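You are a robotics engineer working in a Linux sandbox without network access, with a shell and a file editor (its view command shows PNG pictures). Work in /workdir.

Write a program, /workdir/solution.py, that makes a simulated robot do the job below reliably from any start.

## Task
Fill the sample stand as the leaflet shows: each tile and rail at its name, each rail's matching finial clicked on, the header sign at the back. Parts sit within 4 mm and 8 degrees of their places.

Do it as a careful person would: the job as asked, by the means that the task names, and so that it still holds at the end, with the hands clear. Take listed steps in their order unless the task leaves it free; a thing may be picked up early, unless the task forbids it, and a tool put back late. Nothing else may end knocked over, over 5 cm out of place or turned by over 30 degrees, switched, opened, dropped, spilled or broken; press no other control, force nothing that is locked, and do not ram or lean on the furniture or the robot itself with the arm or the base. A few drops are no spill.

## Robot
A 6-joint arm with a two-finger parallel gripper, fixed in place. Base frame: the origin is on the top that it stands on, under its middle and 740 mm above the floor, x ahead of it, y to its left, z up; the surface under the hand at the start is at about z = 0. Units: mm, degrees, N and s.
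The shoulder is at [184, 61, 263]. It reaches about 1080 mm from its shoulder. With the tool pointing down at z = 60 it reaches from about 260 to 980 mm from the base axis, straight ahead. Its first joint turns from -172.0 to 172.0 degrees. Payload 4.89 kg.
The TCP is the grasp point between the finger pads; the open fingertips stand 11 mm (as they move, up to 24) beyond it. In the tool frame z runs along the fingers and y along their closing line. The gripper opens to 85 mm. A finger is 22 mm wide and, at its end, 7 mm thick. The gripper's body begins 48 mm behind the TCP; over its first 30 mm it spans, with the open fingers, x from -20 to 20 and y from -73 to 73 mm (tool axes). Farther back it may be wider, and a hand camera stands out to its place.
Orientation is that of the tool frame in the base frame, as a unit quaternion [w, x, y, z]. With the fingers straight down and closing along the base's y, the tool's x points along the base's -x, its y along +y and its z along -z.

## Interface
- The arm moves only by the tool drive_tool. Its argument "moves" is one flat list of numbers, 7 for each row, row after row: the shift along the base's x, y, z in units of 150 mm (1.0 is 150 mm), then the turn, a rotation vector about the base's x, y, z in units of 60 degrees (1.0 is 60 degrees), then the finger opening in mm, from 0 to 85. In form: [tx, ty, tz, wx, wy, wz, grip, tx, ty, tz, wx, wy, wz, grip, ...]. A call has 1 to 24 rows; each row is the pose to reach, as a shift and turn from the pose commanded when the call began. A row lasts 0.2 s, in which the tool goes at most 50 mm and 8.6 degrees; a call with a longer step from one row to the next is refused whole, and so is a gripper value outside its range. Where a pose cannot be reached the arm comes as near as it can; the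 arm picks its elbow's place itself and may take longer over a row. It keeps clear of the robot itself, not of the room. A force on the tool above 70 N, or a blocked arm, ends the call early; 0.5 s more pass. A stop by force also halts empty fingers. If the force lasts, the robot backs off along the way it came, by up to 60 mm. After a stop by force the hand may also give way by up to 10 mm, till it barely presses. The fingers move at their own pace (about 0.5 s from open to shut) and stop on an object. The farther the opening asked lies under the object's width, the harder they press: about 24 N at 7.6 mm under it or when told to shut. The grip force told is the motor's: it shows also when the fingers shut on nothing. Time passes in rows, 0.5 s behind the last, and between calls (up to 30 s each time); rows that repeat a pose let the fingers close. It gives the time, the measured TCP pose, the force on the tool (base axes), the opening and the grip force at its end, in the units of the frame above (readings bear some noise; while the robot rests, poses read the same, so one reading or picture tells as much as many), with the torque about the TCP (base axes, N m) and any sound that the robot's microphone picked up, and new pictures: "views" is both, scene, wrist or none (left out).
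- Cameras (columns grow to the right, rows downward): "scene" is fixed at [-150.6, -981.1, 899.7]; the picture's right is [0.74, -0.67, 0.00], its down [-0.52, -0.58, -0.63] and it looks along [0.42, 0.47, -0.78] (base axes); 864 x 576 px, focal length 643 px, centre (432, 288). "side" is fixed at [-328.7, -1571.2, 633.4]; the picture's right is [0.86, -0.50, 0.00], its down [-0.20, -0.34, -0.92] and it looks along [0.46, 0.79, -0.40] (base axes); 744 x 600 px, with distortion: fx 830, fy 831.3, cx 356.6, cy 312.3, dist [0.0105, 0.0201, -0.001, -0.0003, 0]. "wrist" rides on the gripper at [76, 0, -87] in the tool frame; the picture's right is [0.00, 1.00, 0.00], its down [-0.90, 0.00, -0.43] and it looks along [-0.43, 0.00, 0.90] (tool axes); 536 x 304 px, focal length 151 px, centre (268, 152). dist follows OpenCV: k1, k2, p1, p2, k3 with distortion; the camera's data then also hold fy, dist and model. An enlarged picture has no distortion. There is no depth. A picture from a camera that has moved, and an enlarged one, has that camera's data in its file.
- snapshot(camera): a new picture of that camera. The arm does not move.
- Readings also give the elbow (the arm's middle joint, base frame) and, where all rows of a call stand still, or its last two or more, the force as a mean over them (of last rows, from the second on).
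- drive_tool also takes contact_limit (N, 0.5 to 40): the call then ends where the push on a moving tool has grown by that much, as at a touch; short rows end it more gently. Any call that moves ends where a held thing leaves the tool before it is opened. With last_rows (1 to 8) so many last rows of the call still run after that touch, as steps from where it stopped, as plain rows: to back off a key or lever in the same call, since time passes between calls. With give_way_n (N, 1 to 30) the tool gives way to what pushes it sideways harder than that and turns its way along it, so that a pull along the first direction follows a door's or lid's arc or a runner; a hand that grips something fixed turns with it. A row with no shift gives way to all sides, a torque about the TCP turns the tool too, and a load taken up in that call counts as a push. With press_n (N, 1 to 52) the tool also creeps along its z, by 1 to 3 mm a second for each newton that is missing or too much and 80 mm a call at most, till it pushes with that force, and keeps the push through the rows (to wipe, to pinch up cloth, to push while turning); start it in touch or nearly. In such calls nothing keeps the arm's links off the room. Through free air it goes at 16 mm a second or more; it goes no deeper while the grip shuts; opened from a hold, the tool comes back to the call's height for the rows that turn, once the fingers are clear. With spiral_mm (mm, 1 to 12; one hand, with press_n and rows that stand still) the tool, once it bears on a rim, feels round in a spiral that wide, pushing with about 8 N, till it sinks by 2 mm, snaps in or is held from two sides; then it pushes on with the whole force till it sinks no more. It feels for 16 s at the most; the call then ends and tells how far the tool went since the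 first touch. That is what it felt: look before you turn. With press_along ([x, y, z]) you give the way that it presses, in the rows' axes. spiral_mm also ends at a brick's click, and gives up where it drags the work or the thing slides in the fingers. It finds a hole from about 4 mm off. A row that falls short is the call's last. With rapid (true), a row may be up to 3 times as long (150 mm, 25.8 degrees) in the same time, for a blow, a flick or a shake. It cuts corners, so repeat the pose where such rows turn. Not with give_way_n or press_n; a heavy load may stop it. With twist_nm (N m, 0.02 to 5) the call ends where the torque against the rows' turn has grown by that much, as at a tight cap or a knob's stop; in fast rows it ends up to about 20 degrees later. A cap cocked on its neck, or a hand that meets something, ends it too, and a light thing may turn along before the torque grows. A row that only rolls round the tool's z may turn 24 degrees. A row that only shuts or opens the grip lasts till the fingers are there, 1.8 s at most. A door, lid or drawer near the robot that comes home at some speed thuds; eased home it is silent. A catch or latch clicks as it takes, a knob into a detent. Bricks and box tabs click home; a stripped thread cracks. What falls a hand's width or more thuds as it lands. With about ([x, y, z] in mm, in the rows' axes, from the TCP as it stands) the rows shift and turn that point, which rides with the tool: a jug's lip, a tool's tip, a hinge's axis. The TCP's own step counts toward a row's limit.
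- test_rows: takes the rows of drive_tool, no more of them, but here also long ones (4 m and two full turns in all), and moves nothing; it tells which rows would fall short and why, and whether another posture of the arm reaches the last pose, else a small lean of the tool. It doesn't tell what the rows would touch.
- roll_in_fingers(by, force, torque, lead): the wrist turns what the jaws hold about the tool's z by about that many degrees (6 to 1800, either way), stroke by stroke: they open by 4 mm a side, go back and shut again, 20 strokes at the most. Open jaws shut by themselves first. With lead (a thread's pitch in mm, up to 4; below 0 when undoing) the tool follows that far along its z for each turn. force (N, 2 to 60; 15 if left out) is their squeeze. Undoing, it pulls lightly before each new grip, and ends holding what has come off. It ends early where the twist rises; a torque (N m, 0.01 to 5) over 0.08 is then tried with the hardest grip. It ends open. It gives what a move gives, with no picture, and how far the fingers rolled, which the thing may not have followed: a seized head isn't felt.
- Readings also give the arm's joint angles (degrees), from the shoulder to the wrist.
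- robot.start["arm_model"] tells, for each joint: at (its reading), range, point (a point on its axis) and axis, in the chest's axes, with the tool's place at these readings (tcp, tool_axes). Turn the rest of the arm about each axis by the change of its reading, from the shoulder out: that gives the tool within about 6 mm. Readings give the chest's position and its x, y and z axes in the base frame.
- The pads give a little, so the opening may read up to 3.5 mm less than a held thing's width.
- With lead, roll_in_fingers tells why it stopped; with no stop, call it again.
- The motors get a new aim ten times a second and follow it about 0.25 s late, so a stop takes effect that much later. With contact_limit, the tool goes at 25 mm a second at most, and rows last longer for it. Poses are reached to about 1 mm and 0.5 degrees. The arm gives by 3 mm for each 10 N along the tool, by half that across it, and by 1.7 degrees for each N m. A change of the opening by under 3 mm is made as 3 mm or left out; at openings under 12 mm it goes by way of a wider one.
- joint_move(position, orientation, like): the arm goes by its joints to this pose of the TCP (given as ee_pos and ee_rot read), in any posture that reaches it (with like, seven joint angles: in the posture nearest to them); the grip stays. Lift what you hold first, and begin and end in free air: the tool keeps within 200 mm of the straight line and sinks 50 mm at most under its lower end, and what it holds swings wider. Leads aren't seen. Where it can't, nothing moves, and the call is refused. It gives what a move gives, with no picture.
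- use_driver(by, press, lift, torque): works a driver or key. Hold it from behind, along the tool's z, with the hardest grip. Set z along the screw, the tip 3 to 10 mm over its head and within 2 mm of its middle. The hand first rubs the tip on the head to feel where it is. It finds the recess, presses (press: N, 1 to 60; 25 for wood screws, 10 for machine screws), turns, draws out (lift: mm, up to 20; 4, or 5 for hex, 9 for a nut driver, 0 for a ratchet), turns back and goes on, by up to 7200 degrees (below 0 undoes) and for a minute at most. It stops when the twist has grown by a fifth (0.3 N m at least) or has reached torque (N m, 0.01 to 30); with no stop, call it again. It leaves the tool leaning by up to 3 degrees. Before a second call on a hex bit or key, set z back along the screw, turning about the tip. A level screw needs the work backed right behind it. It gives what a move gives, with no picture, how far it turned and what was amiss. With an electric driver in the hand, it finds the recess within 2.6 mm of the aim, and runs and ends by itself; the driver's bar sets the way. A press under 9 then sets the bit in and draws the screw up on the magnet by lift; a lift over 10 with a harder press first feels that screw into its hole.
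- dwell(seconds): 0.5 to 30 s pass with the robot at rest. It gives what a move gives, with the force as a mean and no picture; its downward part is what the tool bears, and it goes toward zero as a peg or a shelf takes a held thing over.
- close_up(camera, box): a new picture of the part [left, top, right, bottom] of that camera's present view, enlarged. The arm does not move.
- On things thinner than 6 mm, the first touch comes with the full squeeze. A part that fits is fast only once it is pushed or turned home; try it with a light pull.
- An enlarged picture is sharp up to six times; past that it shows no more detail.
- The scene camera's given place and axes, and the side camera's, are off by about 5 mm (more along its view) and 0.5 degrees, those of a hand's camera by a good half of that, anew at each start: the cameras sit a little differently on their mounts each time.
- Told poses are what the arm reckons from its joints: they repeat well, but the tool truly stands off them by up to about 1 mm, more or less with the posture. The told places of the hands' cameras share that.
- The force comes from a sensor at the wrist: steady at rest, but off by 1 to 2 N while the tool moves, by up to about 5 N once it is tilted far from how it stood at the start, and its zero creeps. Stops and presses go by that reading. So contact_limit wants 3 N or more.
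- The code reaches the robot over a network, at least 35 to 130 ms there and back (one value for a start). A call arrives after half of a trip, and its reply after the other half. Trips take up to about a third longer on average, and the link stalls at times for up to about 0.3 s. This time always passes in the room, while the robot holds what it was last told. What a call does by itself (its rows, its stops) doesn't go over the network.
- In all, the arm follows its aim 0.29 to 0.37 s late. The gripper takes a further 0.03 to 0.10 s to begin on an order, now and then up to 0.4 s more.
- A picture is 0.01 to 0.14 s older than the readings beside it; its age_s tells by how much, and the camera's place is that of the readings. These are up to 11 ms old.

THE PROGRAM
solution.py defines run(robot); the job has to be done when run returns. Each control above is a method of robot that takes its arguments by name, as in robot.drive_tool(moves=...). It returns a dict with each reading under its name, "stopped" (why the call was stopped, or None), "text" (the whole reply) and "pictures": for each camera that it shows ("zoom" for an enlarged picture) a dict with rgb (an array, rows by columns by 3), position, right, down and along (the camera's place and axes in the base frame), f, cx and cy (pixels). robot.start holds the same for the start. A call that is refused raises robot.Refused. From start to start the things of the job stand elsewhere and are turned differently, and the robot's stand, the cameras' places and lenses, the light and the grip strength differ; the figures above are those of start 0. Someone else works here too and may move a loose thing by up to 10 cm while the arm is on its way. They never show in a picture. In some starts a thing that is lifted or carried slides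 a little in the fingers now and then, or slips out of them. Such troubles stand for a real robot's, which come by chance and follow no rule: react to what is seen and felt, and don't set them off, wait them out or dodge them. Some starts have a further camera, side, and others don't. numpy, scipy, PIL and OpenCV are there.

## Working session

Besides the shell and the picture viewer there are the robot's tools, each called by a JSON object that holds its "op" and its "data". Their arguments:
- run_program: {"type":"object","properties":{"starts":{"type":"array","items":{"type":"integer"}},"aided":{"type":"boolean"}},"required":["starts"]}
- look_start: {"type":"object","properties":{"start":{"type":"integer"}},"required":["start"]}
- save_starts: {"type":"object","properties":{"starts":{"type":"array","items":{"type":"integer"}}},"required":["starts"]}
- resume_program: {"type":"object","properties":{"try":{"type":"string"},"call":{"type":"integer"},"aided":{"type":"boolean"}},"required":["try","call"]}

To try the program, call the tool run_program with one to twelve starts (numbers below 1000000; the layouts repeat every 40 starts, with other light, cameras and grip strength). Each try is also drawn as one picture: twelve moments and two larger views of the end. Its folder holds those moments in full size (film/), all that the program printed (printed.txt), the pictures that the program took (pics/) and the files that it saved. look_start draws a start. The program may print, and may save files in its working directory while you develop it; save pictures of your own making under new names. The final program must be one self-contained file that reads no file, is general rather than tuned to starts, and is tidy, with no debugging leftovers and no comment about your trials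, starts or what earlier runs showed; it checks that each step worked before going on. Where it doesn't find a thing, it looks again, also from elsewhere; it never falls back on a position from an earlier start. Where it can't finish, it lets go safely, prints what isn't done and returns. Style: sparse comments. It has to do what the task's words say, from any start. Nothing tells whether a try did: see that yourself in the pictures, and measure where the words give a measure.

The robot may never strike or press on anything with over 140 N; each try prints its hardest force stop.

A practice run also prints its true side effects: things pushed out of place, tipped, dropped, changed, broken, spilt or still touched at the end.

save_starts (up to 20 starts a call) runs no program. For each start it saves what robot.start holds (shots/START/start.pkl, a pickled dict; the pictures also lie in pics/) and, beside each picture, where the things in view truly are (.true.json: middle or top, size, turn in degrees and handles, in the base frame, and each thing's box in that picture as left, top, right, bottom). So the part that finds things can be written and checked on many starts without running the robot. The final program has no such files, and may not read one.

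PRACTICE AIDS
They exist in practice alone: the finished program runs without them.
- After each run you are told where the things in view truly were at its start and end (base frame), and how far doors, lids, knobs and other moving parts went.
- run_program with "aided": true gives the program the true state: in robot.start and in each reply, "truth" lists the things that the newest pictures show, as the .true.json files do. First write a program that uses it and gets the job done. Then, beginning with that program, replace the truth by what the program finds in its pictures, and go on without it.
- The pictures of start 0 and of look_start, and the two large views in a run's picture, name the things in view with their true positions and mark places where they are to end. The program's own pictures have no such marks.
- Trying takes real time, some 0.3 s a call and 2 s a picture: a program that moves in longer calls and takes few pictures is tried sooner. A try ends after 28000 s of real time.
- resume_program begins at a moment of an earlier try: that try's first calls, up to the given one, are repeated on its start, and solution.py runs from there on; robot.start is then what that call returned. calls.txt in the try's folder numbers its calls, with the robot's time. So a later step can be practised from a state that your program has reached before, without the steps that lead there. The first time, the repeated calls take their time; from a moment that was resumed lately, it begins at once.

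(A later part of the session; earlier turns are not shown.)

```bash
cd /workdir; wc -l src/*.py; cat src/a_geometry.py src/c_arm.py
```

```text
  437 src/a_geometry.py
  424 src/b_vision.py
  156 src/c_arm.py
  404 src/d_bench.py
  449 src/e_job.py
 1870 total
"""Fill the sample stand: header sign, tiles, rails, then finials, in the leaflet's order.

Things are found by fitting their edges in the pictures. Poses are 4 x 4 matrices; mm, degrees, N.
"""
import collections
import contextlib
import functools
import heapq
import itertools
import operator
import re

import cv2
import numpy as np
from scipy.optimize import linear_sum_assignment
from scipy.spatial.transform import Rotation

UP = np.array([0., 0., 1.])
first = operator.itemgetter(0)


class Trouble(Exception):
    """A step did not work."""


# ---------------------------------------------------------------- poses

def frame(place=(0, 0, 0), turn=(0, 0, 0)):
    pose = np.eye(4)
    pose[:3, :3] = Rotation.from_rotvec(turn, degrees=True).as_matrix()
    pose[:3, 3] = place
    return pose


def flat(x, y, yaw, z=0):
    return frame((x, y, z), (0, 0, yaw))


def hand(place, heading, lean=0):
    """Tool pose: fingers down, camera behind them as seen along heading, tips leaned forward."""
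    return frame(place, (0, 0, heading)) @ frame(turn=(0, 180 - lean, 0))


def inv(pose):
    return np.linalg.inv(pose)


def apply(pose, points):
    return np.asarray(points, float) @ pose[:3, :3].T + pose[:3, 3]


def raised(pose, height):
    return frame((0, 0, height)) @ pose


def at_least(pose, height):
    return raised(pose, max(0, height - pose[2, 3]))


def backed(pose, distance):
    return pose @ frame((0, 0, -distance))


def turn_of(pose):
    return Rotation.from_matrix(pose[:3, :3]).as_rotvec(degrees=True)


def yaw_of(pose):
    return np.degrees(np.arctan2(pose[1, 0], pose[0, 0]))


def wrap(angle):
    return (angle + 180) % 360 - 180


def norm(v):
    return np.linalg.norm(v, axis=-1)


def unit(v):
    return v / np.maximum(norm(v), 1e-9)[..., None]


def angle(a, b):
    return np.degrees(np.arccos(np.clip(unit(a) @ unit(b), -1, 1)))


def swing(a, b):
    """The least turn that takes direction a to direction b."""
    return unit(np.cross(a, b)) * angle(a, b)


def blend(a, b, share):
    pose = frame(turn=share * turn_of(b @ inv(a))) @ a
    pose[:3, 3] = a[:3, 3] + share * (b - a)[:3, 3]
    return pose


def subdivide(path, step, turn):
    """The path after its first pose, in pieces of at most step mm and turn degrees."""
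    poses = []
    for a, b in zip(path, path[1:]):
        count = int(max(norm((b - a)[:3, 3]) / step, norm(turn_of(b @ inv(a))) / turn)) + 1
        poses += [blend(a, b, (i + 1) / count) for i in range(count)]
    return poses


def grid(*axes):
    return np.stack(np.meshgrid(*axes, indexing='ij'), -1).reshape(-1, len(axes)).astype(float)


# ---------------------------------------------------------------- shapes

def line(a, b, step=5.):
    """Edge samples: rows of point and tangent."""
    a, b = np.array(a, float), np.array(b, float)
    count = max(3, int(norm(b - a) / step))
    share = (np.arange(count)[:, None] + 1) / (count + 1)
    return np.hstack([a + share * (b - a), np.tile(unit(b - a), (count, 1))])


def rectangle(x0, x1, y0, y1, z, step=5.):
    corners = [(x0, y0, z), (x1, y0, z), (x1, y1, z), (x0, y1, z)]
    return np.vstack([line(corners[i - 1], corners[i], step) for i in range(4)])


def circle(centre, radius, count=24, axis=UP):
    a = unit(np.cross(axis, [1, 0, 0] if abs(axis[0]) < .8 else [0, 1, 0]))
    b = np.cross(axis, a)
    t = np.linspace(0, 2 * np.pi, count, endpoint=False)[:, None]
    return np.hstack([centre + radius * (np.cos(t) * a + np.sin(t) * b), np.cos(t) * b - np.sin(t) * a])


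def box(x0, x1, y0, y1, z0, z1, rounding=0):
    """A solid: middle, half sizes, and a radius that is added all round."""
    return [(x0 + x1) / 2, (y0 + y1) / 2, (z0 + z1) / 2,
            abs(x1 - x0) / 2, abs(y1 - y0) / 2, abs(z1 - z0) / 2, rounding]


def entry(starts, rays, solids):
    """How many times its length each ray goes before it meets the solids; infinite where it misses them."""
    half = solids[:, 3:6] + .85 * solids[:, 6:] - .3
    rays = np.where(abs(rays) < 1e-6, 1e-6, rays)[:, None]
    offset = solids[:, :3] - starts[..., None, :]
    a, b = (offset - half) / rays, (offset + half) / rays
    enter, leave = np.minimum(a, b).max(2), np.maximum(a, b).min(2)
    return np.where(leave > np.maximum(enter, 0), enter, np.inf).min(1)


def shaded(points, eye, solids):
    """Which points the solids hide from the eye."""
    return entry(points, eye - points, solids) < 1


def gap(points, solids):
    """Each point's distance from the solids; below 0 inside."""
    out = abs(points[:, None] - solids[:, :3]) - solids[:, 3:6]
    return (norm(np.maximum(out, 0)) + np.minimum(out.max(2), 0) - solids[:, 6]).min(1)


def bounds(solids):
    half = solids[:, 3:6] + solids[:, 6:]
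    return (solids[:, :3] - half).min(0), (solids[:, :3] + half).max(0)


def patch(colour, xs, ys, z):
    points = grid(xs, ys, [z])
    return np.hstack([points, np.tile(colour, (len(points), 1))])


WOOD, PAPER, TABLE = (200, 150, 80), (205, 200, 190), (140, 140, 135)
FOAM, FELT, SHADE, SLATE = (82, 80, 88), (55, 80, 60), (120, 115, 105), (30, 36, 45)


def table_round(x, y):
    xs, ys = np.linspace(-x, x, 8), np.linspace(-y, y, 6)
    return [patch(TABLE, xs, [-y - 16, y + 16], 0), patch(TABLE, [-x - 14, x + 14], ys, 0)]


class Block:
    """Boxes with fixed edges, and coloured patches to spot them by."""

    def __init__(self, solids, lines=(), patches=()):
        self.solids = np.array(solids, float)
        self.lines = np.vstack(lines) if lines else np.zeros((0, 6))
        self.patches = np.vstack(patches) if patches else None
        self.middle, self.hull = np.zeros(3), self.lines[:, :3]

    def edges(self, eye):
        return self.lines[~shaded(self.lines[:, :3], eye, self.solids)]


class Plate:
    """A tile or the sign: x across, y through, z up from the middle of its foot; the top corners are round."""

    def __init__(self, width, thickness, height, corner, bevel):
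        self.width, self.thickness, self.height, self.bevel = width, thickness, height, bevel
        self.middle = np.array([0, 0, height / 2])
        self.solids = np.array([box(-width / 2, width / 2, -thickness / 2, thickness / 2, 0, height)])
        self.core = grid(np.linspace(-.4, .4, 6) * width, [0], np.linspace(.1, .9, 7) * height)
        self.hull = self.middle + grid(np.linspace(-.5, .5, width // 14 + 2) * width, [-thickness / 2, thickness / 2],
                                       np.linspace(-.5, .5, 6) * height)
        self.corners = [(self.middle + [x * (width / 2 - r), 0, z * (height / 2 - r)], r)
                        for x, z, r in ((1, 1, corner), (-1, 1, corner), (-1, -1, bevel), (1, -1, bevel))]
        rim = []
        for i, (centre, r) in enumerate(self.corners):
            for t in np.radians(90 * i + np.array([15, 45, 75, 90])):
                out = np.array([np.cos(t), 0, np.sin(t)])
                rim.append([*centre + (r - bevel) * out, *out])
            following, next_r = self.corners[(i + 1) % 4]
            rim += [[*p[:3], *out] for p in line(rim[-1][:3], following + (next_r - bevel) * out, 3.5)]
        self.rim, self.out = np.hsplit(np.array(rim), 2)

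    def edges(self, eye):
        """The outline: where the line of sight grazes the rounded borders of the two faces."""
        found = []
        across = np.array([0., 1., 0.])
        reach = (self.thickness / 2 - self.bevel) * across
        for side in (-1, 1):
            spine = self.rim + side * reach
            sight = eye - spine
            wall, face = (sight * self.out).sum(1), side * sight[:, 1]
            grazed = (wall > self.bevel) != (face > self.bevel)
            bulge = unit(abs(face)[:, None] * self.out + side * abs(wall)[:, None] * across)
            found.append(np.hstack([spine + self.bevel * bulge, np.cross(self.out, across)])[grazed])
        for (centre, r), sign in itertools.product(self.corners, (-1, 1)):
            sight = (eye - centre)[[0, 2]]
            t = np.arctan2(sight[1], sight[0]) + sign * np.arccos(min(1, r / norm(sight)))
            out = np.array([np.cos(t), 0, np.sin(t)])
            if (out * (centre - self.middle) >= 0).all():
                found.append(line(centre + r * out - reach, centre + r * out + reach, .7))
        return np.vstack(found)


class Turned:
    """A rail or finial: drums (radius, from z, to z) and perhaps a ball (radius, z) on one axis."""

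    def __init__(self, drums, ball, solids):
        self.drums, self.ball, self.solids = drums, ball, np.array(solids, float)
        self.width = self.thickness = 2 * (ball or drums[0])[0]
        self.height = 2 * ball[1] if ball else drums[0][2]
        self.middle = np.array([0, 0, self.height / 2])
        rings = [(r, z) for r, z0, z1 in drums for z in np.linspace(z0, z1, int(z1 - z0) // 16 + 2)]
        if ball:
            rings += [(ball[0] * np.cos(t), ball[1] + ball[0] * np.sin(t)) for t in np.linspace(-1.5, 1.5, 7)]
        self.hull = np.vstack([circle((0, 0, z), r, 8)[:, :3] for r, z in rings])
        self.core = self.middle + (grid(*[np.linspace(-6, 6, 4)] * 3) if ball else
                                   grid([-4, 4], [-4, 4], np.linspace(-35, 35, 10)))

    def inside(self, points):
        radius, z = norm(points[..., :2]), points[..., 2]
        within = norm(points - self.middle) < self.ball[0] - .15 if self.ball else np.zeros(z.shape, bool)
        for r, z0, z1 in self.drums:
            within |= (radius < r - .15) & (z > z0 + .15) & (z < z1 - .15)
        return within

    def edges(self, eye):
        found = []
        for r, z0, z1 in self.drums:
            found += [circle((0, 0, z), r, int(8 + 2 * r)) for z in (z0, z1)]
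            if norm(eye[:2]) > r:
                for sign in (-1, 1):
                    t = np.arctan2(eye[1], eye[0]) + sign * np.arccos(r / norm(eye[:2]))
                    x, y = r * np.cos(t), r * np.sin(t)
                    found.append(line((x, y, z0), (x, y, z1), 3))
        if self.ball:
            r, sight = self.ball[0], eye - self.middle
            sine = r / norm(sight)
            found.append(circle(self.middle + unit(sight) * r * sine, r * np.sqrt(1 - sine ** 2), 48, unit(sight)))
        found = np.vstack(found)
        steps = np.array([0, 1, 2, 3.5, 5, 7, 10, 13, 17, 21, 26])[:, None, None]
        return found[~self.inside(found[:, :3] + steps * unit(eye - found[:, :3])).any(0)]


TILE = Plate(54, 8, 72, 8, 1.1)
SIGN = Plate(180, 5, 75, 8, .8)
RAIL = Turned([(10, 0, 80), (4, 80, 89.3)], None,
              [box(0, 0, 0, 0, 10, 70, 10), box(-8, 8, -8, 8, 0, 80), box(0, 0, 0, 0, 80, 86, 4)])
BALL = Turned([], (13.5, 18.5), [box(0, 0, 0, 0, 18.5, 18.5, 13.5)])
FINIAL = Turned([(12, .2, 3.9), (8, 3.9, 7.7)], (13.5, 18.5),
                [box(0, 0, 0, 0, 18.5, 18.5, 13.5), box(-9, 9, -9, 9, 2, 2, 2)])

# Sockets: where a part's foot rests, in its holder's frame (x along, y to the back), and their depth.
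SIGN_SEAT = (-55, 60, 74)
TILE_SEATS = [(x, y, z) for y, z in ((4, 34), (-51, 10)) for x in (15, -55, -125)]
RAIL_SEATS = [(115, y, 10) for y in (54, 0, -54)]
SIGN_BERTH = (0, 100, 11)
TILE_BERTHS = [(x, y, 11) for x in (-48, 48) for y in (-75, -15, 45)]
RAIL_BERTHS = [(x, 50, 11) for x in (-55, 0, 55)]
FINIAL_SEAT = (0, 0, 80)
DEPTH = {SIGN: 16, TILE: 16, RAIL: 24, FINIAL: 10}
SPINS = {SIGN: [0, 180], TILE: [0, 180], RAIL: range(0, 360, 15), FINIAL: range(0, 360, 15)}

# In the order of the leaflet's steps, which is also that of the seats.
ENAMELS = {'yellow': (200, 150, 25), 'black': (28, 28, 30), 'green': (45, 95, 60),
           'cream': (205, 190, 150), 'red': (150, 35, 35), 'blue': (50, 75, 125)}
METALS = {'nickel': (130, 128, 122), 'copper': (150, 75, 45), 'brass': (150, 115, 35)}

STAND = Block(
    [box(-165, 55, -85, -30, 0, 26), box(-165, 55, -30, 25, 0, 50),
     box(-165, 55, 25, 85, 0, 90), box(55, 165, -85, 85, 0, 34)],
    [line((-165, -85, 26), (55, -85, 26), 8), line((-165, -85, 26), (-165, -30, 26)),
     line((-165, -30, 50), (55, -30, 50), 8), line((-165, -30, 50), (-165, 25, 50)),
     line((55, -30, 50), (55, 25, 50)), rectangle(-165, 55, 25, 85, 90, 8),
     line((55, -85, 34), (165, -85, 34)), line((165, -85, 34), (165, 85, 34)),
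     line((55, 85, 34), (165, 85, 34)), rectangle(-145.6, 35.6, 56.9, 63.1, 90)]
    + [rectangle(x - 27.6, x + 27.6, y - 4.6, y + 4.6, z + 16) for x, y, z in TILE_SEATS]
    + [circle((x, y, 34), 10.4) for x, y, _ in RAIL_SEATS],
    [patch(WOOD, np.linspace(-155, 45, 7), [36, 76], 90), patch(WOOD, [136, 156], np.linspace(-75, 75, 6), 34),
     patch(WOOD, [75, 100], [-76, -27, 27], 34), patch(PAPER, np.linspace(-150, 40, 8), [-72], 26),
     patch(PAPER, np.linspace(-150, 40, 8), [-17], 50), patch(WOOD, np.linspace(-150, 40, 5), [-38], 26)]
    + table_round(165, 85))

TILE_BOARD = Block(
    [box(-110, 110, -130, 130, 0, 9), box(-100, 100, -100, 120, 0, 27)],
    [rectangle(-110, 110, -130, 130, 8.8, 8), rectangle(-100, 100, -100, 120, 27, 8)],
    [patch(FOAM, [-92, 0, 92], np.linspace(-90, 110, 7), 27), patch(FOAM, [-48, 48], [-92, -45, 15, 75], 27),
     patch(FELT, np.linspace(-95, 95, 12), [-116], 9)] + table_round(110, 130))

RAIL_BOARD = Block(
    [box(-95, 95, -95, 95, 0, 9), box(-85, 85, 20, 80, 0, 29)],
    [rectangle(-95, 95, -95, 95, 8.8, 7), rectangle(-85, 85, 20, 80, 29)]
    + [circle((x, y, 29), 11, 16) for x, y, _ in RAIL_BERTHS],
    [patch(FELT, np.linspace(-80, 80, 6), [-80, -50, -20, 5], 9),
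     patch(FOAM, [-77, -28, 28, 77], [29, 50, 71], 29)] + table_round(95, 95))

HOLDERS = STAND, TILE_BOARD, RAIL_BOARD
BERTHS = {TILE_BOARD: np.array([box(x - 28, x + 28, y - 5, y + 5, z, 27) for x, y, z in TILE_BERTHS]
                               + [box(-91, 91, 97, 103, 11, 27)]),
          RAIL_BOARD: np.array([box(x, x, y, y, z, 29, 11) for x, y, z in RAIL_BERTHS])}

# The leaflet's frame lies under the middle of its lower edge; the sheet leans back.
SHEET = frame((0, 0, 5.5), (60, 0, 0))
SHEET_CORNERS = apply(SHEET, [(-210, 0, 0), (210, 0, 0), (210, 300, 0), (-210, 300, 0)])
LEAFLET = Block(
    [box(-210, 210, .57 * z + 7, 193, 0, z + 15) for z in range(0, 265, 15)],
    [line(SHEET_CORNERS[i - 1], SHEET_CORNERS[i], 10) for i in range(4)],
    [np.hstack([apply(SHEET, p[:, :3]), p[:, 3:]]) for p in (
        patch(PAPER, np.linspace(-195, 195, 9), [15, 140, 288], 0), patch(PAPER, [-198, 198], [50, 100, 190, 240], 0),
        patch(SHADE, np.linspace(-195, 195, 9), [-18, 318], 0), patch(SHADE, [-228, 228], np.linspace(20, 280, 7), 0))])

WALL = Block([box(-2000, 2000, 350, 2000, 0, 900)])  # behind the stand, and square to the robot

SHOULDER = np.array([60., 0., 263.])
ROBOT = Block([box(-110, 160, -205, 140, 62, 102), box(60, 60, 0, 0, 160, 280, 70),
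               box(-85, -85, -160, -160, 100, 900, 40), box(-70, 100, -110, 80, 0, 62)])


def fingertip(opening):
    """How far the fingertips stand beyond the TCP."""
    return np.sqrt(57.5 ** 2 - (opening / 2 - 5.5) ** 2) - 33.3


def gripper(opening):
    """The hand's solids in the tool frame; the camera comes last."""
    h, tip = opening / 2, fingertip(opening)
    solids = []
    for s in (-1, 1):
        solids += [box(-11, 11, s * h, s * (h + 7.5), tip - 38, tip),
                   box(-8, 8, s * (h + 7), s * (h + 14), tip - 38, tip - 6),
                   box(-17, 17, s * (h + 1), s * (h + 22), tip - 50, tip - 37),
                   box(-17, 17, s * (h + 1), s * (h + 33), tip - 60, tip - 44),
                   box(-18, 18, s * (.6 * h + 1), s * (.6 * h + 47), tip - 73, tip - 58),
                   box(-20, 20, s * 4, s * (63 + .25 * h), -98, tip - 71)]
    return np.array(solids + [box(-20, 20, -30, 30, -80, -50), box(-40, 40, -42, 42, -200, -72),
                              box(-52, 52, -52, 52, -300, -200), box(-62, -30, -20, 20, -122, -74),
                              box(40, 96, -16, 16, -125, -82)])


def skin(solids):
    """Points on the solids' faces, closest together on the small ones."""
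    points = []
    for solid in solids:
        half = solid[3:6] + solid[6]
        step = np.clip(np.sort(half)[1] / 2, 4, 12)
        lattice = grid(*[np.linspace(-1, 1, int(np.ceil(2 * h / step)) + 1) for h in half])
        points.append(solid[:3] + half * lattice[abs(lattice).max(1) == 1])
    return np.vstack(points)


@functools.cache
def hand_skin(opening):
    return skin(gripper(opening))


class Thing:
    """Something with a pose; it rides along with its holder, if it has one."""

    def __init__(self, name, shape, local=None, holder=None):
        self.name, self.shape, self.local, self.holder = name, shape, local, holder
        self.tone = self.seat = self.berth = self.last_seen = None
        self.missed = []  # where it was tried for in vain

    @property
    def pose(self):
        return self.holder.pose @ self.local if self.holder else self.local

    @pose.setter
    def pose(self, pose):
        self.local = inv(self.holder.pose) @ pose if self.holder else pose

    @property
    def middle(self):
        return apply(self.pose, self.shape.middle)

    @property
    def corners(self):
        return apply(self.pose, grid(*zip(self.shape.hull.min(0), self.shape.hull.max(0))))

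    @property
    def hull(self):
        return apply(self.pose, self.shape.hull)

    def attach(self, holder):
        pose, self.holder = self.pose, holder
        self.pose = pose


def gaps(points, things, most=25.):
    """Each point's distance from the things and the table, counted up to most."""
    least = np.minimum(points[:, 2], most)
    for thing in things:
        low, high = bounds(thing.shape.solids)
        local = apply(inv(thing.pose), points)
        near = ((local > low - most) & (local < high + most)).all(1)
        least[near] = np.minimum(least[near], gap(local[near], thing.shape.solids))
    return least


def relief(spots, things, radius):
    """The lowest places over the spots at which a ball of about this radius has room."""
    points = np.c_[spots[:, :2], np.full(len(spots), float(radius))]
    crowded = np.ones(len(points), bool)
    for _ in range(55):
        crowded[crowded] = gaps(points[crowded], things, radius) < radius - 1.5
        points[crowded, 2] += 3
    return points


# ---------------------------------------------------------------- arm

def camera_pose(picture):
    pose = frame(picture['position'])
    axes = np.array([picture['right'], picture['down'], picture['along']]).T
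    pose[:3, :3] = Rotation.from_matrix(axes).as_matrix()
    return pose


def lean_of(tool):
    return swing(-UP, tool[:3, 2])


def wrist_of(tool):
    """The middles of the wrist's three joints, from the tool inward."""
    last = tool[:3, 3] - 242 * tool[:3, 2]
    x, y, _ = last - SHOULDER
    turn = np.arctan2(y, x) - np.arcsin(134 / max(np.hypot(x, y), 134))
    side = np.array([-np.sin(turn), np.cos(turn), 0])
    middle = last - 100 * unit(np.cross(tool[:3, 2], side))
    return np.array([last, middle, middle - 134 * side])


def roll_of(tool):
    """What the last joint reads at this pose."""
    last, middle, _ = wrist_of(tool)
    x, y, _ = (last - middle) @ tool[:3, :3]
    return np.degrees(np.arctan2(y, -x))


def leeway(tool):
    """How far the wrist stays within the arm's reach."""
    wrist = wrist_of(tool)[2] - SHOULDER
    return min(norm(wrist[:2]) - 120, 814 - norm(wrist))


def strain(tool):
    """A cost for poses that lean, wind the wrist far or lie at the borders of the reach; infinite beyond them."""
    lean, roll, spare = norm(lean_of(tool)), abs(roll_of(tool)), min(leeway(tool), leeway(backed(tool, 40)) + 5)
    return np.inf if lean > 62 or roll > 165 or spare < 5 else lean + roll / 15 + .6 * max(0, 45 - spare)


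def route(start, goal, bow=0):
    """Poses from start to goal that lead round the robot and keep within the wrist's range; bow mm aside midway."""
    ends = np.array([[*pose[:3, 3], *lean_of(pose), roll_of(pose)] for pose in (start, goal)])
    nearest = min(330, *norm(ends[:, :2] - SHOULDER[:2]))
    path, steps = [], np.linspace(*ends, 9)
    steps[:, :3] += bow * np.sin(np.linspace(0, np.pi, 9))[:, None] * unit(np.cross(UP, ends[1, :3] - ends[0, :3]))
    for x, y, z, *lean, roll in steps:
        out = [x, y] - SHOULDER[:2]
        pose = frame((*SHOULDER[:2] + unit(out) * max(norm(out), nearest), z), lean) @ hand((0, 0, 0), 0)
        path.append(pose @ flat(0, 0, roll - roll_of(pose)))
    return path


class Arm:
    """The robot's controls. pose is the measured tool pose and aim the commanded one, which rows count from."""

    def __init__(self, robot):
        self.robot, self.load, self.snaps, self.beyond = robot, None, 0, []
        self.read(robot.start)
        self.aim, self.moves, self.grip = self.pose.copy(), 1, min(self.opening, 85.)
        self.cameras = {name: robot.start['pictures'][name] for name in ('wrist', 'scene')}
        self.mounts = {name: Thing(name, None, np.eye(4)) for name in self.cameras}
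        self.lens = inv(self.pose) @ camera_pose(self.cameras['wrist'])

    def read(self, reply):
        self.pose = frame(reply['ee_pos'], Rotation.from_quat(np.roll(reply['ee_rot'], -1)).as_rotvec(degrees=True))
        self.clock, self.opening, self.stopped = reply['clock'], reply['opening'], reply.get('stopped')
        self.force = np.array(reply.get('mean force', reply['force']), float)
        self.snaps += any(word in str(reply.get('heard')) for word in ('snap', 'click'))

    def rows(self, poses):
        rows, last = [], np.zeros(3)
        for pose in poses:
            turn = turn_of(pose @ inv(self.aim))
            last = min(turn, turn - 360 * unit(turn), key=lambda option: norm(option - last))
            rows += [*(pose - self.aim)[:3, 3] / 150, *last / 60, self.grip]
        return [float(value) for value in rows]

    def shortfalls(self, path):
        """Which of the path's poses the arm would fall short of."""
        try:
            text = str(self.robot.test_rows(moves=self.rows(path))['text'])
        except self.robot.Refused:
            return list(range(len(path)))
        rows = re.search(r'would fall short: row ([\d, ]+)', text)
        return [int(row) - 1 for row in re.findall(r'\d+', rows[1])] if rows else []

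    def reaches(self, *poses):
        """Whether the arm can take up these poses. Wrist places that it could not reach are not asked again."""
        wrist = wrist_of(poses[-1])[0]
        if any(norm(wrist - place) < 15 for place in self.beyond):
            return False
        path = route(*(at_least(pose, 200) for pose in (self.aim, poses[0])))
        if max(self.shortfalls(path + list(poses)), default=0) < len(path):
            return True
        self.beyond.append(wrist)
        return False

    def drive(self, poses, **options):
        self.read(self.robot.drive_tool(moves=self.rows(poses), **options))
        self.aim, self.beyond = poses[-1], []
        if self.stopped or 'press_n' in options:
            self.aim, self.moves = self.pose.copy(), 0
        if self.load and (self.opening < 1.5 or 'left the tool' in str(self.stopped)):
            self.let_go(None)
            raise Trouble('it slipped out of the fingers')
        return not self.stopped

    def move(self, path, step=35., touch=None):
        """Follow the path, with touch only as far as a push of so many N. False if the arm stopped on the way."""
        poses = subdivide([self.aim] + path, step if touch is None else min(step, 4.5), 6.5 if touch is None else 2)
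        poses += poses[-1:]
        options = {} if touch is None else {'contact_limit': touch}
        if not all(self.drive(piece, **options) for piece in np.array_split(np.array(poses), -(-len(poses) // 24))):
            return False
        if norm(self.force) < 4:
            self.moves = min(self.moves + 1, 6)
            self.aim = blend(self.aim, self.pose, 1 / self.moves)
        return True

    def feel(self, down):
        """From a touch on a rim, feel round for the opening and sink into it."""
        self.drive([self.aim] * 2, press_n=8, spiral_mm=3, press_along=[float(value) for value in down])

    def set_grip(self, opening):
        self.grip = float(np.clip(opening, 0, 85))
        self.drive([self.aim] * 2)

    def let_go(self, holder):
        self.load.attach(holder)
        self.load.last_seen, self.load = self.load.middle, None

    def view(self, picture, camera):
        told = camera_pose(picture)
        if camera == 'wrist':
            told[:3, 3] = self.pose[:3, 3] + told[:3, :3] @ self.lens[:3, :3].T @ self.lens[:3, 3]
            self.pose[:3, :3] = told[:3, :3] @ self.lens[:3, :3].T
        return View(picture, told, self.mounts[camera], self.pose.copy(), self.opening)

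    def look(self, points, camera='wrist', margin=8):
        """A new picture, enlarged as far as it still shows the points and margin mm around them."""
        whole = self.cameras[camera]
        told = self.pose @ self.lens if camera == 'wrist' else camera_pose(whole)
        local = apply(inv(told @ self.mounts[camera].pose), np.reshape(points, (-1, 3)))
        depth = np.maximum(local[:, 2:], 20)
        size, centre = np.array(whole['rgb'].shape[1::-1]), np.array([whole['cx'], whole['cy']])
        low = np.clip((centre + whole['f'] * (local[:, :2] - margin) / depth).min(0), 0, size)
        high = np.clip((centre + whole['f'] * (local[:, :2] + margin) / depth).max(0), 0, size)
        half = size / 2 * np.clip(((high - low) / size).max(), 1 / 6, .99)
        middle = np.clip((low + high) / 2, half, size - half)
        reply = self.robot.close_up(camera=camera, box=[float(v) for v in (*middle - half, *middle + half)])
        return self.view(reply['pictures']['zoom'], camera)
```

```bash
cd /workdir; cat src/d_bench.py
```

```text
# ---------------------------------------------------------------- finding things

def cheapest(options, refine):
    """Goes through (cost, value) options, the cheapest first. refine(value) gives (more cost, new value) or None."""
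    queue = [(cost, index, False, value) for index, (cost, value) in enumerate(options) if cost < np.inf]
    heapq.heapify(queue)
    while queue:
        cost, index, refined, value = heapq.heappop(queue)
        if refined:
            yield cost, value
        elif better := refine(value):
            heapq.heappush(queue, (cost + better[0], index, True, better[1]))


def square(centre, half):
    return centre + grid([-half, half], [-half, half], [0])


def ring(centre, radius, heading, count):
    turns = sorted(wrap(np.arange(count) * 360 / count), key=abs)
    return [apply(flat(*centre[:2], heading + turn), (radius, 0, 0)) for turn in turns]


def stock(name, shape, board, berths):
    parts = [Thing(name, shape, frame(berth), board) for berth in berths]
    for part, berth in zip(parts, berths):
        part.berth = board, berth
    return parts


def told_apart(parts, palette, white):
    """The parts, named after their colours and in the palette's order. One that was not seen gets the colour left."""
    wanted = tones(list(palette.values())) + white
    costs = np.array([np.zeros(len(parts)) if part.tone is None else norm(wanted - part.tone) ** 2 for part in parts])
    parts = [parts[index] for index in linear_sum_assignment(costs.T)[1]]
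    for part, name, tone in zip(parts, palette, wanted):
        part.name, part.tone = f'{name} {part.name}', tone if part.tone is None else part.tone
    return parts


class Bench:
    """What stands where, how to find it, and how to get about between it."""

    def __init__(self, robot):
        self.arm = Arm(robot)
        self.things, self.parts = [Thing('robot', ROBOT, np.eye(4))], []
        self.stand = Thing('stand', STAND)
        self.tile_board, self.rail_board = Thing('tile board', TILE_BOARD), Thing('rail board', RAIL_BOARD)
        self.floor = 250  # how high the things may be that have not been found
        self.white, self.scene_doubt, self.earlier = np.zeros(3), 10, []

    @property
    def ahead(self):
        """The heading of someone who faces the stand."""
        return yaw_of(self.stand.pose) + 90

    def swept(self, poses, opening, loaded):
        points, load = hand_skin(round(opening)), self.arm.load
        if load and loaded:
            points = np.vstack([points, apply(load.local, load.shape.hull)])
        return np.vstack([apply(pose, points) for pose in poses])

    def room(self, poses, opening, without=None):
        """The clearance of the wrist, the hand and its load at these poses."""
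        others = [thing for thing in self.things if thing not in (without, self.arm.load)]
        wrists = np.vstack([wrist_of(pose) for pose in poses])
        return min(gaps(self.swept(poses, opening, without is None), others).min(),
                   gaps(wrists, [thing for thing in others if thing.shape is not ROBOT], 90).min() - 62)

    def way_up(self, pose, height, opening):
        """A clear path from the pose up to the height, if need be after a step back or aside; None if there is none."""
        out, least = unit((pose[:3, 3] - SHOULDER) * [1, 1, 0]), min(self.room([pose], opening), 8) - 2
        for step in (0 * UP, -50 * pose[:3, 2], 50 * out, 35 * (UP - out), 80 * (UP - out)):
            path = [pose, frame(step) @ pose, at_least(frame(step) @ pose, height)]
            if (min(map(leeway, path[1:])) > min(leeway(pose) - 1, 0) and self.room(path[2:], opening) > 18
                    and self.room(subdivide(path, 20, 12), opening) > least):
                return path
        return None

    def way_to(self, goal, opening, then=()):
        """The lowest clear path to the goal that the arm can follow, and go on from; None if there is none."""
        arm, narrow = self.arm, min(opening, self.arm.opening)
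        if self.room([goal], opening) < 1 or not arm.reaches(goal, *then):
            return None
        for height in (0, *range(110, 270, 18), 300, 350) if arm.load else (0, 110, 140, 170, 200, 240, 290, 350):
            if (up := self.way_up(arm.aim, height, narrow)) and (down := self.way_up(goal, height, narrow)):
                for bow in (0, 60, -60) if arm.load else (0,):
                    across = route(up[-1], down[-1], bow)
                    poses, path = across[:1] + subdivide(across, 25, 12), up[1:2] + across + down[1::-1]
                    poses += [raised(pose, -8) for pose in poses if arm.load]  # a load may slide in the fingers
                    if (self.swept(poses, narrow, True)[:, 2].min() > self.floor and self.room(poses, narrow) > 18
                            and not arm.shortfalls(path)):
                        return path
        return None

    def follow(self, path, opening=None):
        """Move along the path. Empty fingers narrow to the opening at its start, or widen at its end."""
        arm = self.arm
        opening = arm.grip if opening is None or arm.load else opening
        arm.grip = min(arm.grip, opening)
        if not arm.move(path, step=28 if arm.load else 42):
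            raise Trouble(f'the arm stopped on its way: {arm.stopped}')
        if opening > arm.grip:
            arm.set_grip(opening)

    def overlook(self, point, distance, heading, slope=15, unlike=()):
        """Bring the hand camera to look down on the point, about along the heading and slope degrees off plumb.

        It keeps away from where the views in unlike were taken.
        """
        options = []
        for turn, lean, tilt, further in itertools.product(
                range(-180, 180, 20), (0, -15, -30, 15, 30), (0, 15, 30), (0, 60, 130)):
            pose = hand((0, 0, 0), heading + turn, lean)
            sight = (pose @ frame(turn=(0, -tilt, 0)))[:3, 2]
            pose[:3, 3] = point - (distance + further) * sight - (pose @ self.arm.lens)[:3, 3]
            cost = abs(turn) / 2 + further / 3 + 1.2 * abs(tilt - 15) + 1.5 * abs(lean + tilt - slope)
            cost += sum(5 * max(0, 35 - angle(sight, point - view.eye)) for view in unlike)
            if pose[2, 3] > self.floor + 20:
                options.append((strain(pose) + cost, pose))

        def hidden(pose):
            eye = (pose @ self.arm.lens)[:3, 3]
            points = square(point + 45 * unit(eye - point), 11)
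            masks = [shaded(apply(inv(thing.pose), points), apply(inv(thing.pose), eye), thing.shape.solids)
                     for thing in self.things if thing is not self.arm.load]
            return 200 * np.any(masks, 0).mean(), pose

        opening = self.arm.opening if self.arm.load else 85
        for _, goal in itertools.islice(cheapest(options, hidden), 80):
            if path := self.way_to(goal, opening):
                return self.follow(path, opening)
        raise Trouble('no clear way leads there')

    def confirm(self, block, views, centre, radius):
        """Whether the views show the block near the centre; if so it joins the things, with the parts in it."""
        load = [part for part in self.parts if part.holder is block]
        others = [thing for thing in self.things if thing not in load + [block]]
        taken = [thing for thing in others if isinstance(thing.shape, Block) and thing.shape is not LEAFLET]

        def trials(pose, view, hiding):
            for turn in (0, 180) if block.shape in (TILE_BOARD, RAIL_BOARD) else (0,):
                block.pose = pose @ flat(0, 0, turn)
                fit(block, [view], [8, 8, 1, .3, .3, 3], hiding, jumps=2)
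                fit(block, [view], [2, 2, 1, .3, .3, 1], hiding)
                shown = coverage(block, view, hiding)
                yield shown + sum(support(part, [view], hiding) for part in load) / 10, shown, view.mount.name, block.pose

        guesses = itertools.product(spot(block.shape, views, centre, radius, 4, taken), views)
        ranked = [max(trials(pose, view, taken + load), key=first) for pose, view in guesses]
        for _, _, camera, block.pose in sorted(ranked, key=first, reverse=True)[:4]:
            view = self.arm.look(block.corners, camera, 35)
            _, shown, _, pose = max(trials(block.pose, view, others + load), key=first)
            if shown > .62:
                block.pose = flat(*pose[:2, 3], yaw_of(pose))
                self.things = others + [block] + load
                return True
        return False

    def locate(self, blocks, places, radius):
        """Search for the blocks from above each place in turn. Gives those that were not found."""
        for centre, heading in places:
            with contextlib.suppress(Trouble):
                self.overlook(centre, 430, heading)
            views = [self.arm.look(square(centre, radius + 150), camera) for camera in self.arm.cameras]
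            blocks = [block for block in blocks if not self.confirm(block, views, centre, radius)]
            if not blocks:
                break
        return blocks

    def relocate(self, block):
        pose = block.pose
        if self.locate([block], [(pose[:3, 3], self.ahead + turn) for turn in (0, 180, 90, 270)], 180):
            block.pose = pose
            raise Trouble(f'the {block.name} is not to be found')

    def review(self, block, turn=0, slope=15):
        """A close picture of the stand or a board, to which its pose is fitted. If it has moved, it is searched for."""
        for again in (0, 180, 45):
            self.overlook(apply(block.pose, (0, 0, 40)), 280, yaw_of(block.pose) + 90 + turn + again, slope)
            view = self.arm.look(np.vstack([block.corners, block.corners + 60 * UP]))
            if fit(block, [view], [4, 4, .6, .15, .15, 1.5], self.things, jumps=2) > .6:
                return view
            self.relocate(block)
        raise Trouble(f'the {block.name} is not to be seen well')

    def find_stand(self):
        views = [self.arm.view(picture, name) for name, picture in self.arm.cameras.items()]
        guesses = [(pose[:3, 3], yaw_of(pose) + 90) for pose in spot(STAND, views, SHOULDER, 1000, 3, self.things)]
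        sweep = [(apply(flat(*SHOULDER[:2], turn), (550, 0, 0)), turn) for turn in (0, -40, 40, -80, 80)]
        if self.locate([self.stand], guesses, 120) and self.locate([self.stand], sweep, 350):
            raise Trouble('the stand is not to be found')
        self.things.append(Thing('wall', WALL, flat(*self.stand.middle[:2], 90 * round(yaw_of(self.stand.pose) / 90))))
        self.scene_view(self.stand, self.stand.corners)

    def scene_view(self, block, points):
        """The scene camera's view of the points, calibrated on the block, in a list; empty if that is not clear."""
        sure, pose = self.scene_doubt < 2, block.pose
        view = self.arm.look(points if sure else np.vstack([points, block.corners]), 'scene', 30 if sure else 60)
        spread = self.scene_doubt * np.array([1, 1, 1, .06, .06, .06])
        clear = fit(block, [view], spread, self.things, jumps=1 if sure else 3) > (.6 if sure else .8)
        if clear:
            view.mount.pose, self.scene_doubt = inv(view.told) @ pose @ inv(block.pose) @ view.pose, 1
        block.pose = pose
        return [view] * int(clear)

    def calibrate(self):
        """Look at the stand from all sides, and fit both cameras' mounts to it."""
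        stand, views = self.stand, []
        for turn, distance in ((0, 300), (90, 240), (-90, 240), (180, 300)):
            self.overlook(apply(stand.pose, (0, 0, 45)), distance, self.ahead + turn)
            views.append(self.arm.look(stand.corners))
            if fit(stand, views[-1:], [4, 4, 3, .5, .5, 1], self.things, jumps=2) < .55:
                return False
        stand.pose = flat(*stand.pose[:2, 3], yaw_of(stand.pose))
        views[0].mount.pose = np.eye(4)
        fit(stand, views, [3, 3, .7, .12, .12, 1], self.things, mount_spread=[3, 3, 3, .35, .35, .35], jumps=2)
        if min(support(stand, [view], self.things) for view in views) < .72:
            return False
        self.remember(views)
        self.scene_doubt = 4
        self.scene_view(stand, stand.corners)
        paper = apply(stand.pose, STAND.patches[(STAND.patches[:, 3:] == PAPER).all(1), :3])
        seen = np.vstack([tones(view.sample(view.project(paper)))[view.sees(paper)] for view in views])
        self.white = np.median(seen[seen[:, 0] >= np.median(seen[:, 0])], 0) - tones(PAPER)
        return True

    def take_stock(self, board):
        """Measure the places and the colours of the parts in the board's berths."""
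        parts = [part for part in self.parts if part.holder is board]
        for turn in (0, 30, 180, -45):
            views = [self.review(board, turn, 30)]
            self.remember(views)
            for part in parts:
                part.local = frame(part.berth[1])
                if fit(part, views, [.7, .7, .3, .7, .7, .3], self.things) > .45 and part.tone is None:
                    part.tone = colour(part, views, self.things)
            if all(part.tone is not None for part in parts):
                return
            self.relocate(board)
        if sum(part.tone is None for part in parts) > 1:
            raise Trouble(f'the {board.name} does not hold its parts')

    def remember(self, views):
        things = [Thing(thing.name, thing.shape, thing.pose) for thing in self.things]
        self.earlier += [(view, things) for view in views]

    def survey(self):
        """Find the stand, the boards and the leaflet, and list the parts in the order of the leaflet's steps."""
        boards = [self.tile_board, self.rail_board]
        sign, tiles, rails = (stock(*kind) for kind in (
            ('sign', SIGN, self.tile_board, [SIGN_BERTH]), ('tile', TILE, self.tile_board, TILE_BERTHS),
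            ('rail', RAIL, self.rail_board, RAIL_BERTHS)))
        self.parts = sign + tiles + rails
        self.find_stand()
        centre = self.stand.pose[:3, 3]
        places = [(centre, self.ahead + turn) for turn in (0, 180)]
        places += [(place, self.ahead + 180) for place in ring(centre, 250, self.ahead - 90, 4)]
        for block in self.locate(boards + [Thing('leaflet', LEAFLET)], places, 520):
            if block in boards:
                raise Trouble(f'the {block.name} is not to be found')
        self.floor = 105
        for _ in range(4):
            if self.calibrate():
                break
            self.relocate(self.stand)
        else:
            raise Trouble('the cameras do not agree on the stand')
        for board in boards:
            self.take_stock(board)
        sign, tiles, rails = (told_apart(parts, palette, self.white) for parts, palette in (
            (sign, {'header': SLATE}), (tiles, ENAMELS), (rails, METALS)))
        self.parts = sign + tiles + rails
        for part, seat in zip(self.parts, [SIGN_SEAT] + TILE_SEATS + RAIL_SEATS):
            part.seat = self.stand, seat
        for rail, (metal, rgb) in zip(rails, METALS.items()):
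            finial = Thing(f'{metal} finial', FINIAL)
            finial.tone, finial.seat = tones(rgb) + self.white, (rail, FINIAL_SEAT)
            self.parts.append(finial)
        self.floor = 45

    def identify(self, trial, views):
        """Which loose part of the trial's shape, if any, comes nearest to the colour that the views show there."""
        tone = colour(trial, views, [thing for thing in self.things if norm(thing.middle - trial.middle) > 15])
        loose = [part for part in self.parts if part.shape is trial.shape and part.holder is None]
        return min(loose, key=lambda part: off_colour(tone, part.tone), default=None)

    def go_round(self, points, distance):
        """Pictures of the points from three sides."""
        views = []
        for turn in (0, 120, -120):
            self.overlook(points.mean(0), distance, self.ahead + turn, 30, views)
            views.append(self.arm.look(points))
        return views

    def close_views(self, part):
        size = max(part.shape.width, part.shape.height)
        return self.go_round(part.middle + grid(*[[-.3 * size - 12, .3 * size + 12]] * 3), 145 + .7 * size)

    def afloat(self, shape, pose, others):
        return gaps(apply(pose, shape.hull), others).min()

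    def scan(self, part, centre, half):
        """Look round the centre, and give poses at which the part may lie, the likeliest first.

        Loose finials that are seen on the way join the things.
        """
        shape, holders = part.shape, [thing for thing in self.things if thing.shape in HOLDERS]
        top = relief(centre[None], holders, 13)[0] + shape.height * UP
        views = self.go_round(np.vstack([square(centre, .7 * half + shape.width / 3), square(top, 30)]), 200 + half)
        loose = [other for other in self.things if other.shape is FINIAL and other.holder is None]
        found, placed = [], []
        for merit, pose in ball_guesses(views, centre, half, [thing for thing in self.things if thing not in loose]):
            likely = self.identify(Thing('trial', FINIAL, pose), views)
            if likely is part and merit > .7:
                found.append(pose)
            elif merit > 1 and likely and likely not in placed:
                self.place(likely, pose)
                placed.append(likely)
        if shape is not FINIAL:
            sockets = [holder.pose @ frame(place) for other in self.parts if other.shape is shape
                       for holder, place in (other.seat, other.berth)]
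            search = Search(part, views, self.things, self.earlier)
            found = [pose for merit, pose in search.guesses(centre - [half, half, 0], centre + [half, half, 150], 24000, sockets)
                     if merit > .35 and self.afloat(shape, pose, self.things) < 12]
        return found

    def examine(self, part):
        """Look closely at a loose part from three sides, fit its pose, and tell how clearly it is there."""
        shape, middle, others = part.shape, part.middle, [thing for thing in self.things if thing is not part]
        views = self.close_views(part)
        search = Search(part, views, others, self.earlier)

        def choose(poses, spread, least):
            ranked = []
            for part.pose in poses:
                fit(part, views, spread, others, jumps=2)
                shown, afloat = hits(part, views, others), self.afloat(shape, part.pose, others)
                unlikely = min(max(afloat - 1.5, least - afloat, 0), 6)
                ranked.append((shown.sum() - .8 * (~shown).sum() - 8 * unlikely, part.pose))
            part.pose = max(ranked, key=first)[1]

        poses = [part.pose] + [pose for _, pose in search.guesses(middle - 20, middle + 20, 9600)[:5]]
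        if shape is not FINIAL:
            poses += [pose @ frame(shape.middle, (0, 180, 0)) @ frame(-shape.middle) for pose in poses]
        choose(poses, [1.5, 1.5, 1.5, 2, 2, 2], -np.inf)
        if shape is FINIAL:
            choose([part.pose] + search.attitudes(part.middle)[:8], [.7, .7, .7, 4, 4, 0], -1.5)
        shown = support(part, views, others)
        plausible = shown > .48 and self.afloat(shape, part.pose, others) < 8 and self.identify(part, views) is part
        return plausible * (shown + search.merit(part.pose))

    def place(self, part, pose, holder=None):
        part.holder, part.local = holder, pose
        self.things = [thing for thing in self.things if thing is not part] + [part]
        self.floor = 45 if all(other in self.things or other.shape is FINIAL for other in self.parts) else 160

    def lose(self, part):
        if part in self.things:
            part.attach(None)
            self.things.remove(part)
        self.floor = 160

    def sightings(self, part, centre):
        """Examine each pose at which the part may lie, from the centre outward; no pose comes after each wide look."""
        if part in self.things:
            with contextlib.suppress(Trouble):
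                yield self.examine(part), part.pose
        places = [(centre, 240 if part.local is None else 110), (centre, 240)]
        places += [(place, 240) for place in ring(centre, 330, self.ahead + 180, 6) + [centre]
                   if 150 < norm((place - SHOULDER)[:2]) < 1000]
        tried = []
        for place, half in places:
            with contextlib.suppress(Trouble):
                self.lose(part)
                most = len(tried) + 3
                for pose in self.scan(part, place, half):
                    middle = apply(pose, part.shape.middle)
                    if len(tried) < most and all(norm(middle - other) > 20 for other in tried):
                        tried.append(middle)
                        self.place(part, pose)
                        yield self.examine(part), part.pose
            if half > 200:
                yield 0, None

    def find(self, part):
        """Search for a loose part; a faint sighting counts only where a wide look shows no better one."""
        centre = (self.rail_board if part.local is None else part).middle if part.last_seen is None else part.last_seen
        clear, faint = (1.4, 1.1) if part.shape is FINIAL else (1.2, .85)
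        best = (faint, None)
        for merit, pose in self.sightings(part, centre * [1, 1, 0]):
            if merit > clear:
                part.last_seen = part.middle
                return True
            if pose is None and best[1] is not None:
                self.place(part, best[1])
                return True
            if pose is not None and all(norm(part.middle - place) > 20 for place in part.missed):
                best = max(best, (merit, pose), key=first)
        self.lose(part)
        part.local = frame(centre)
        return False
```

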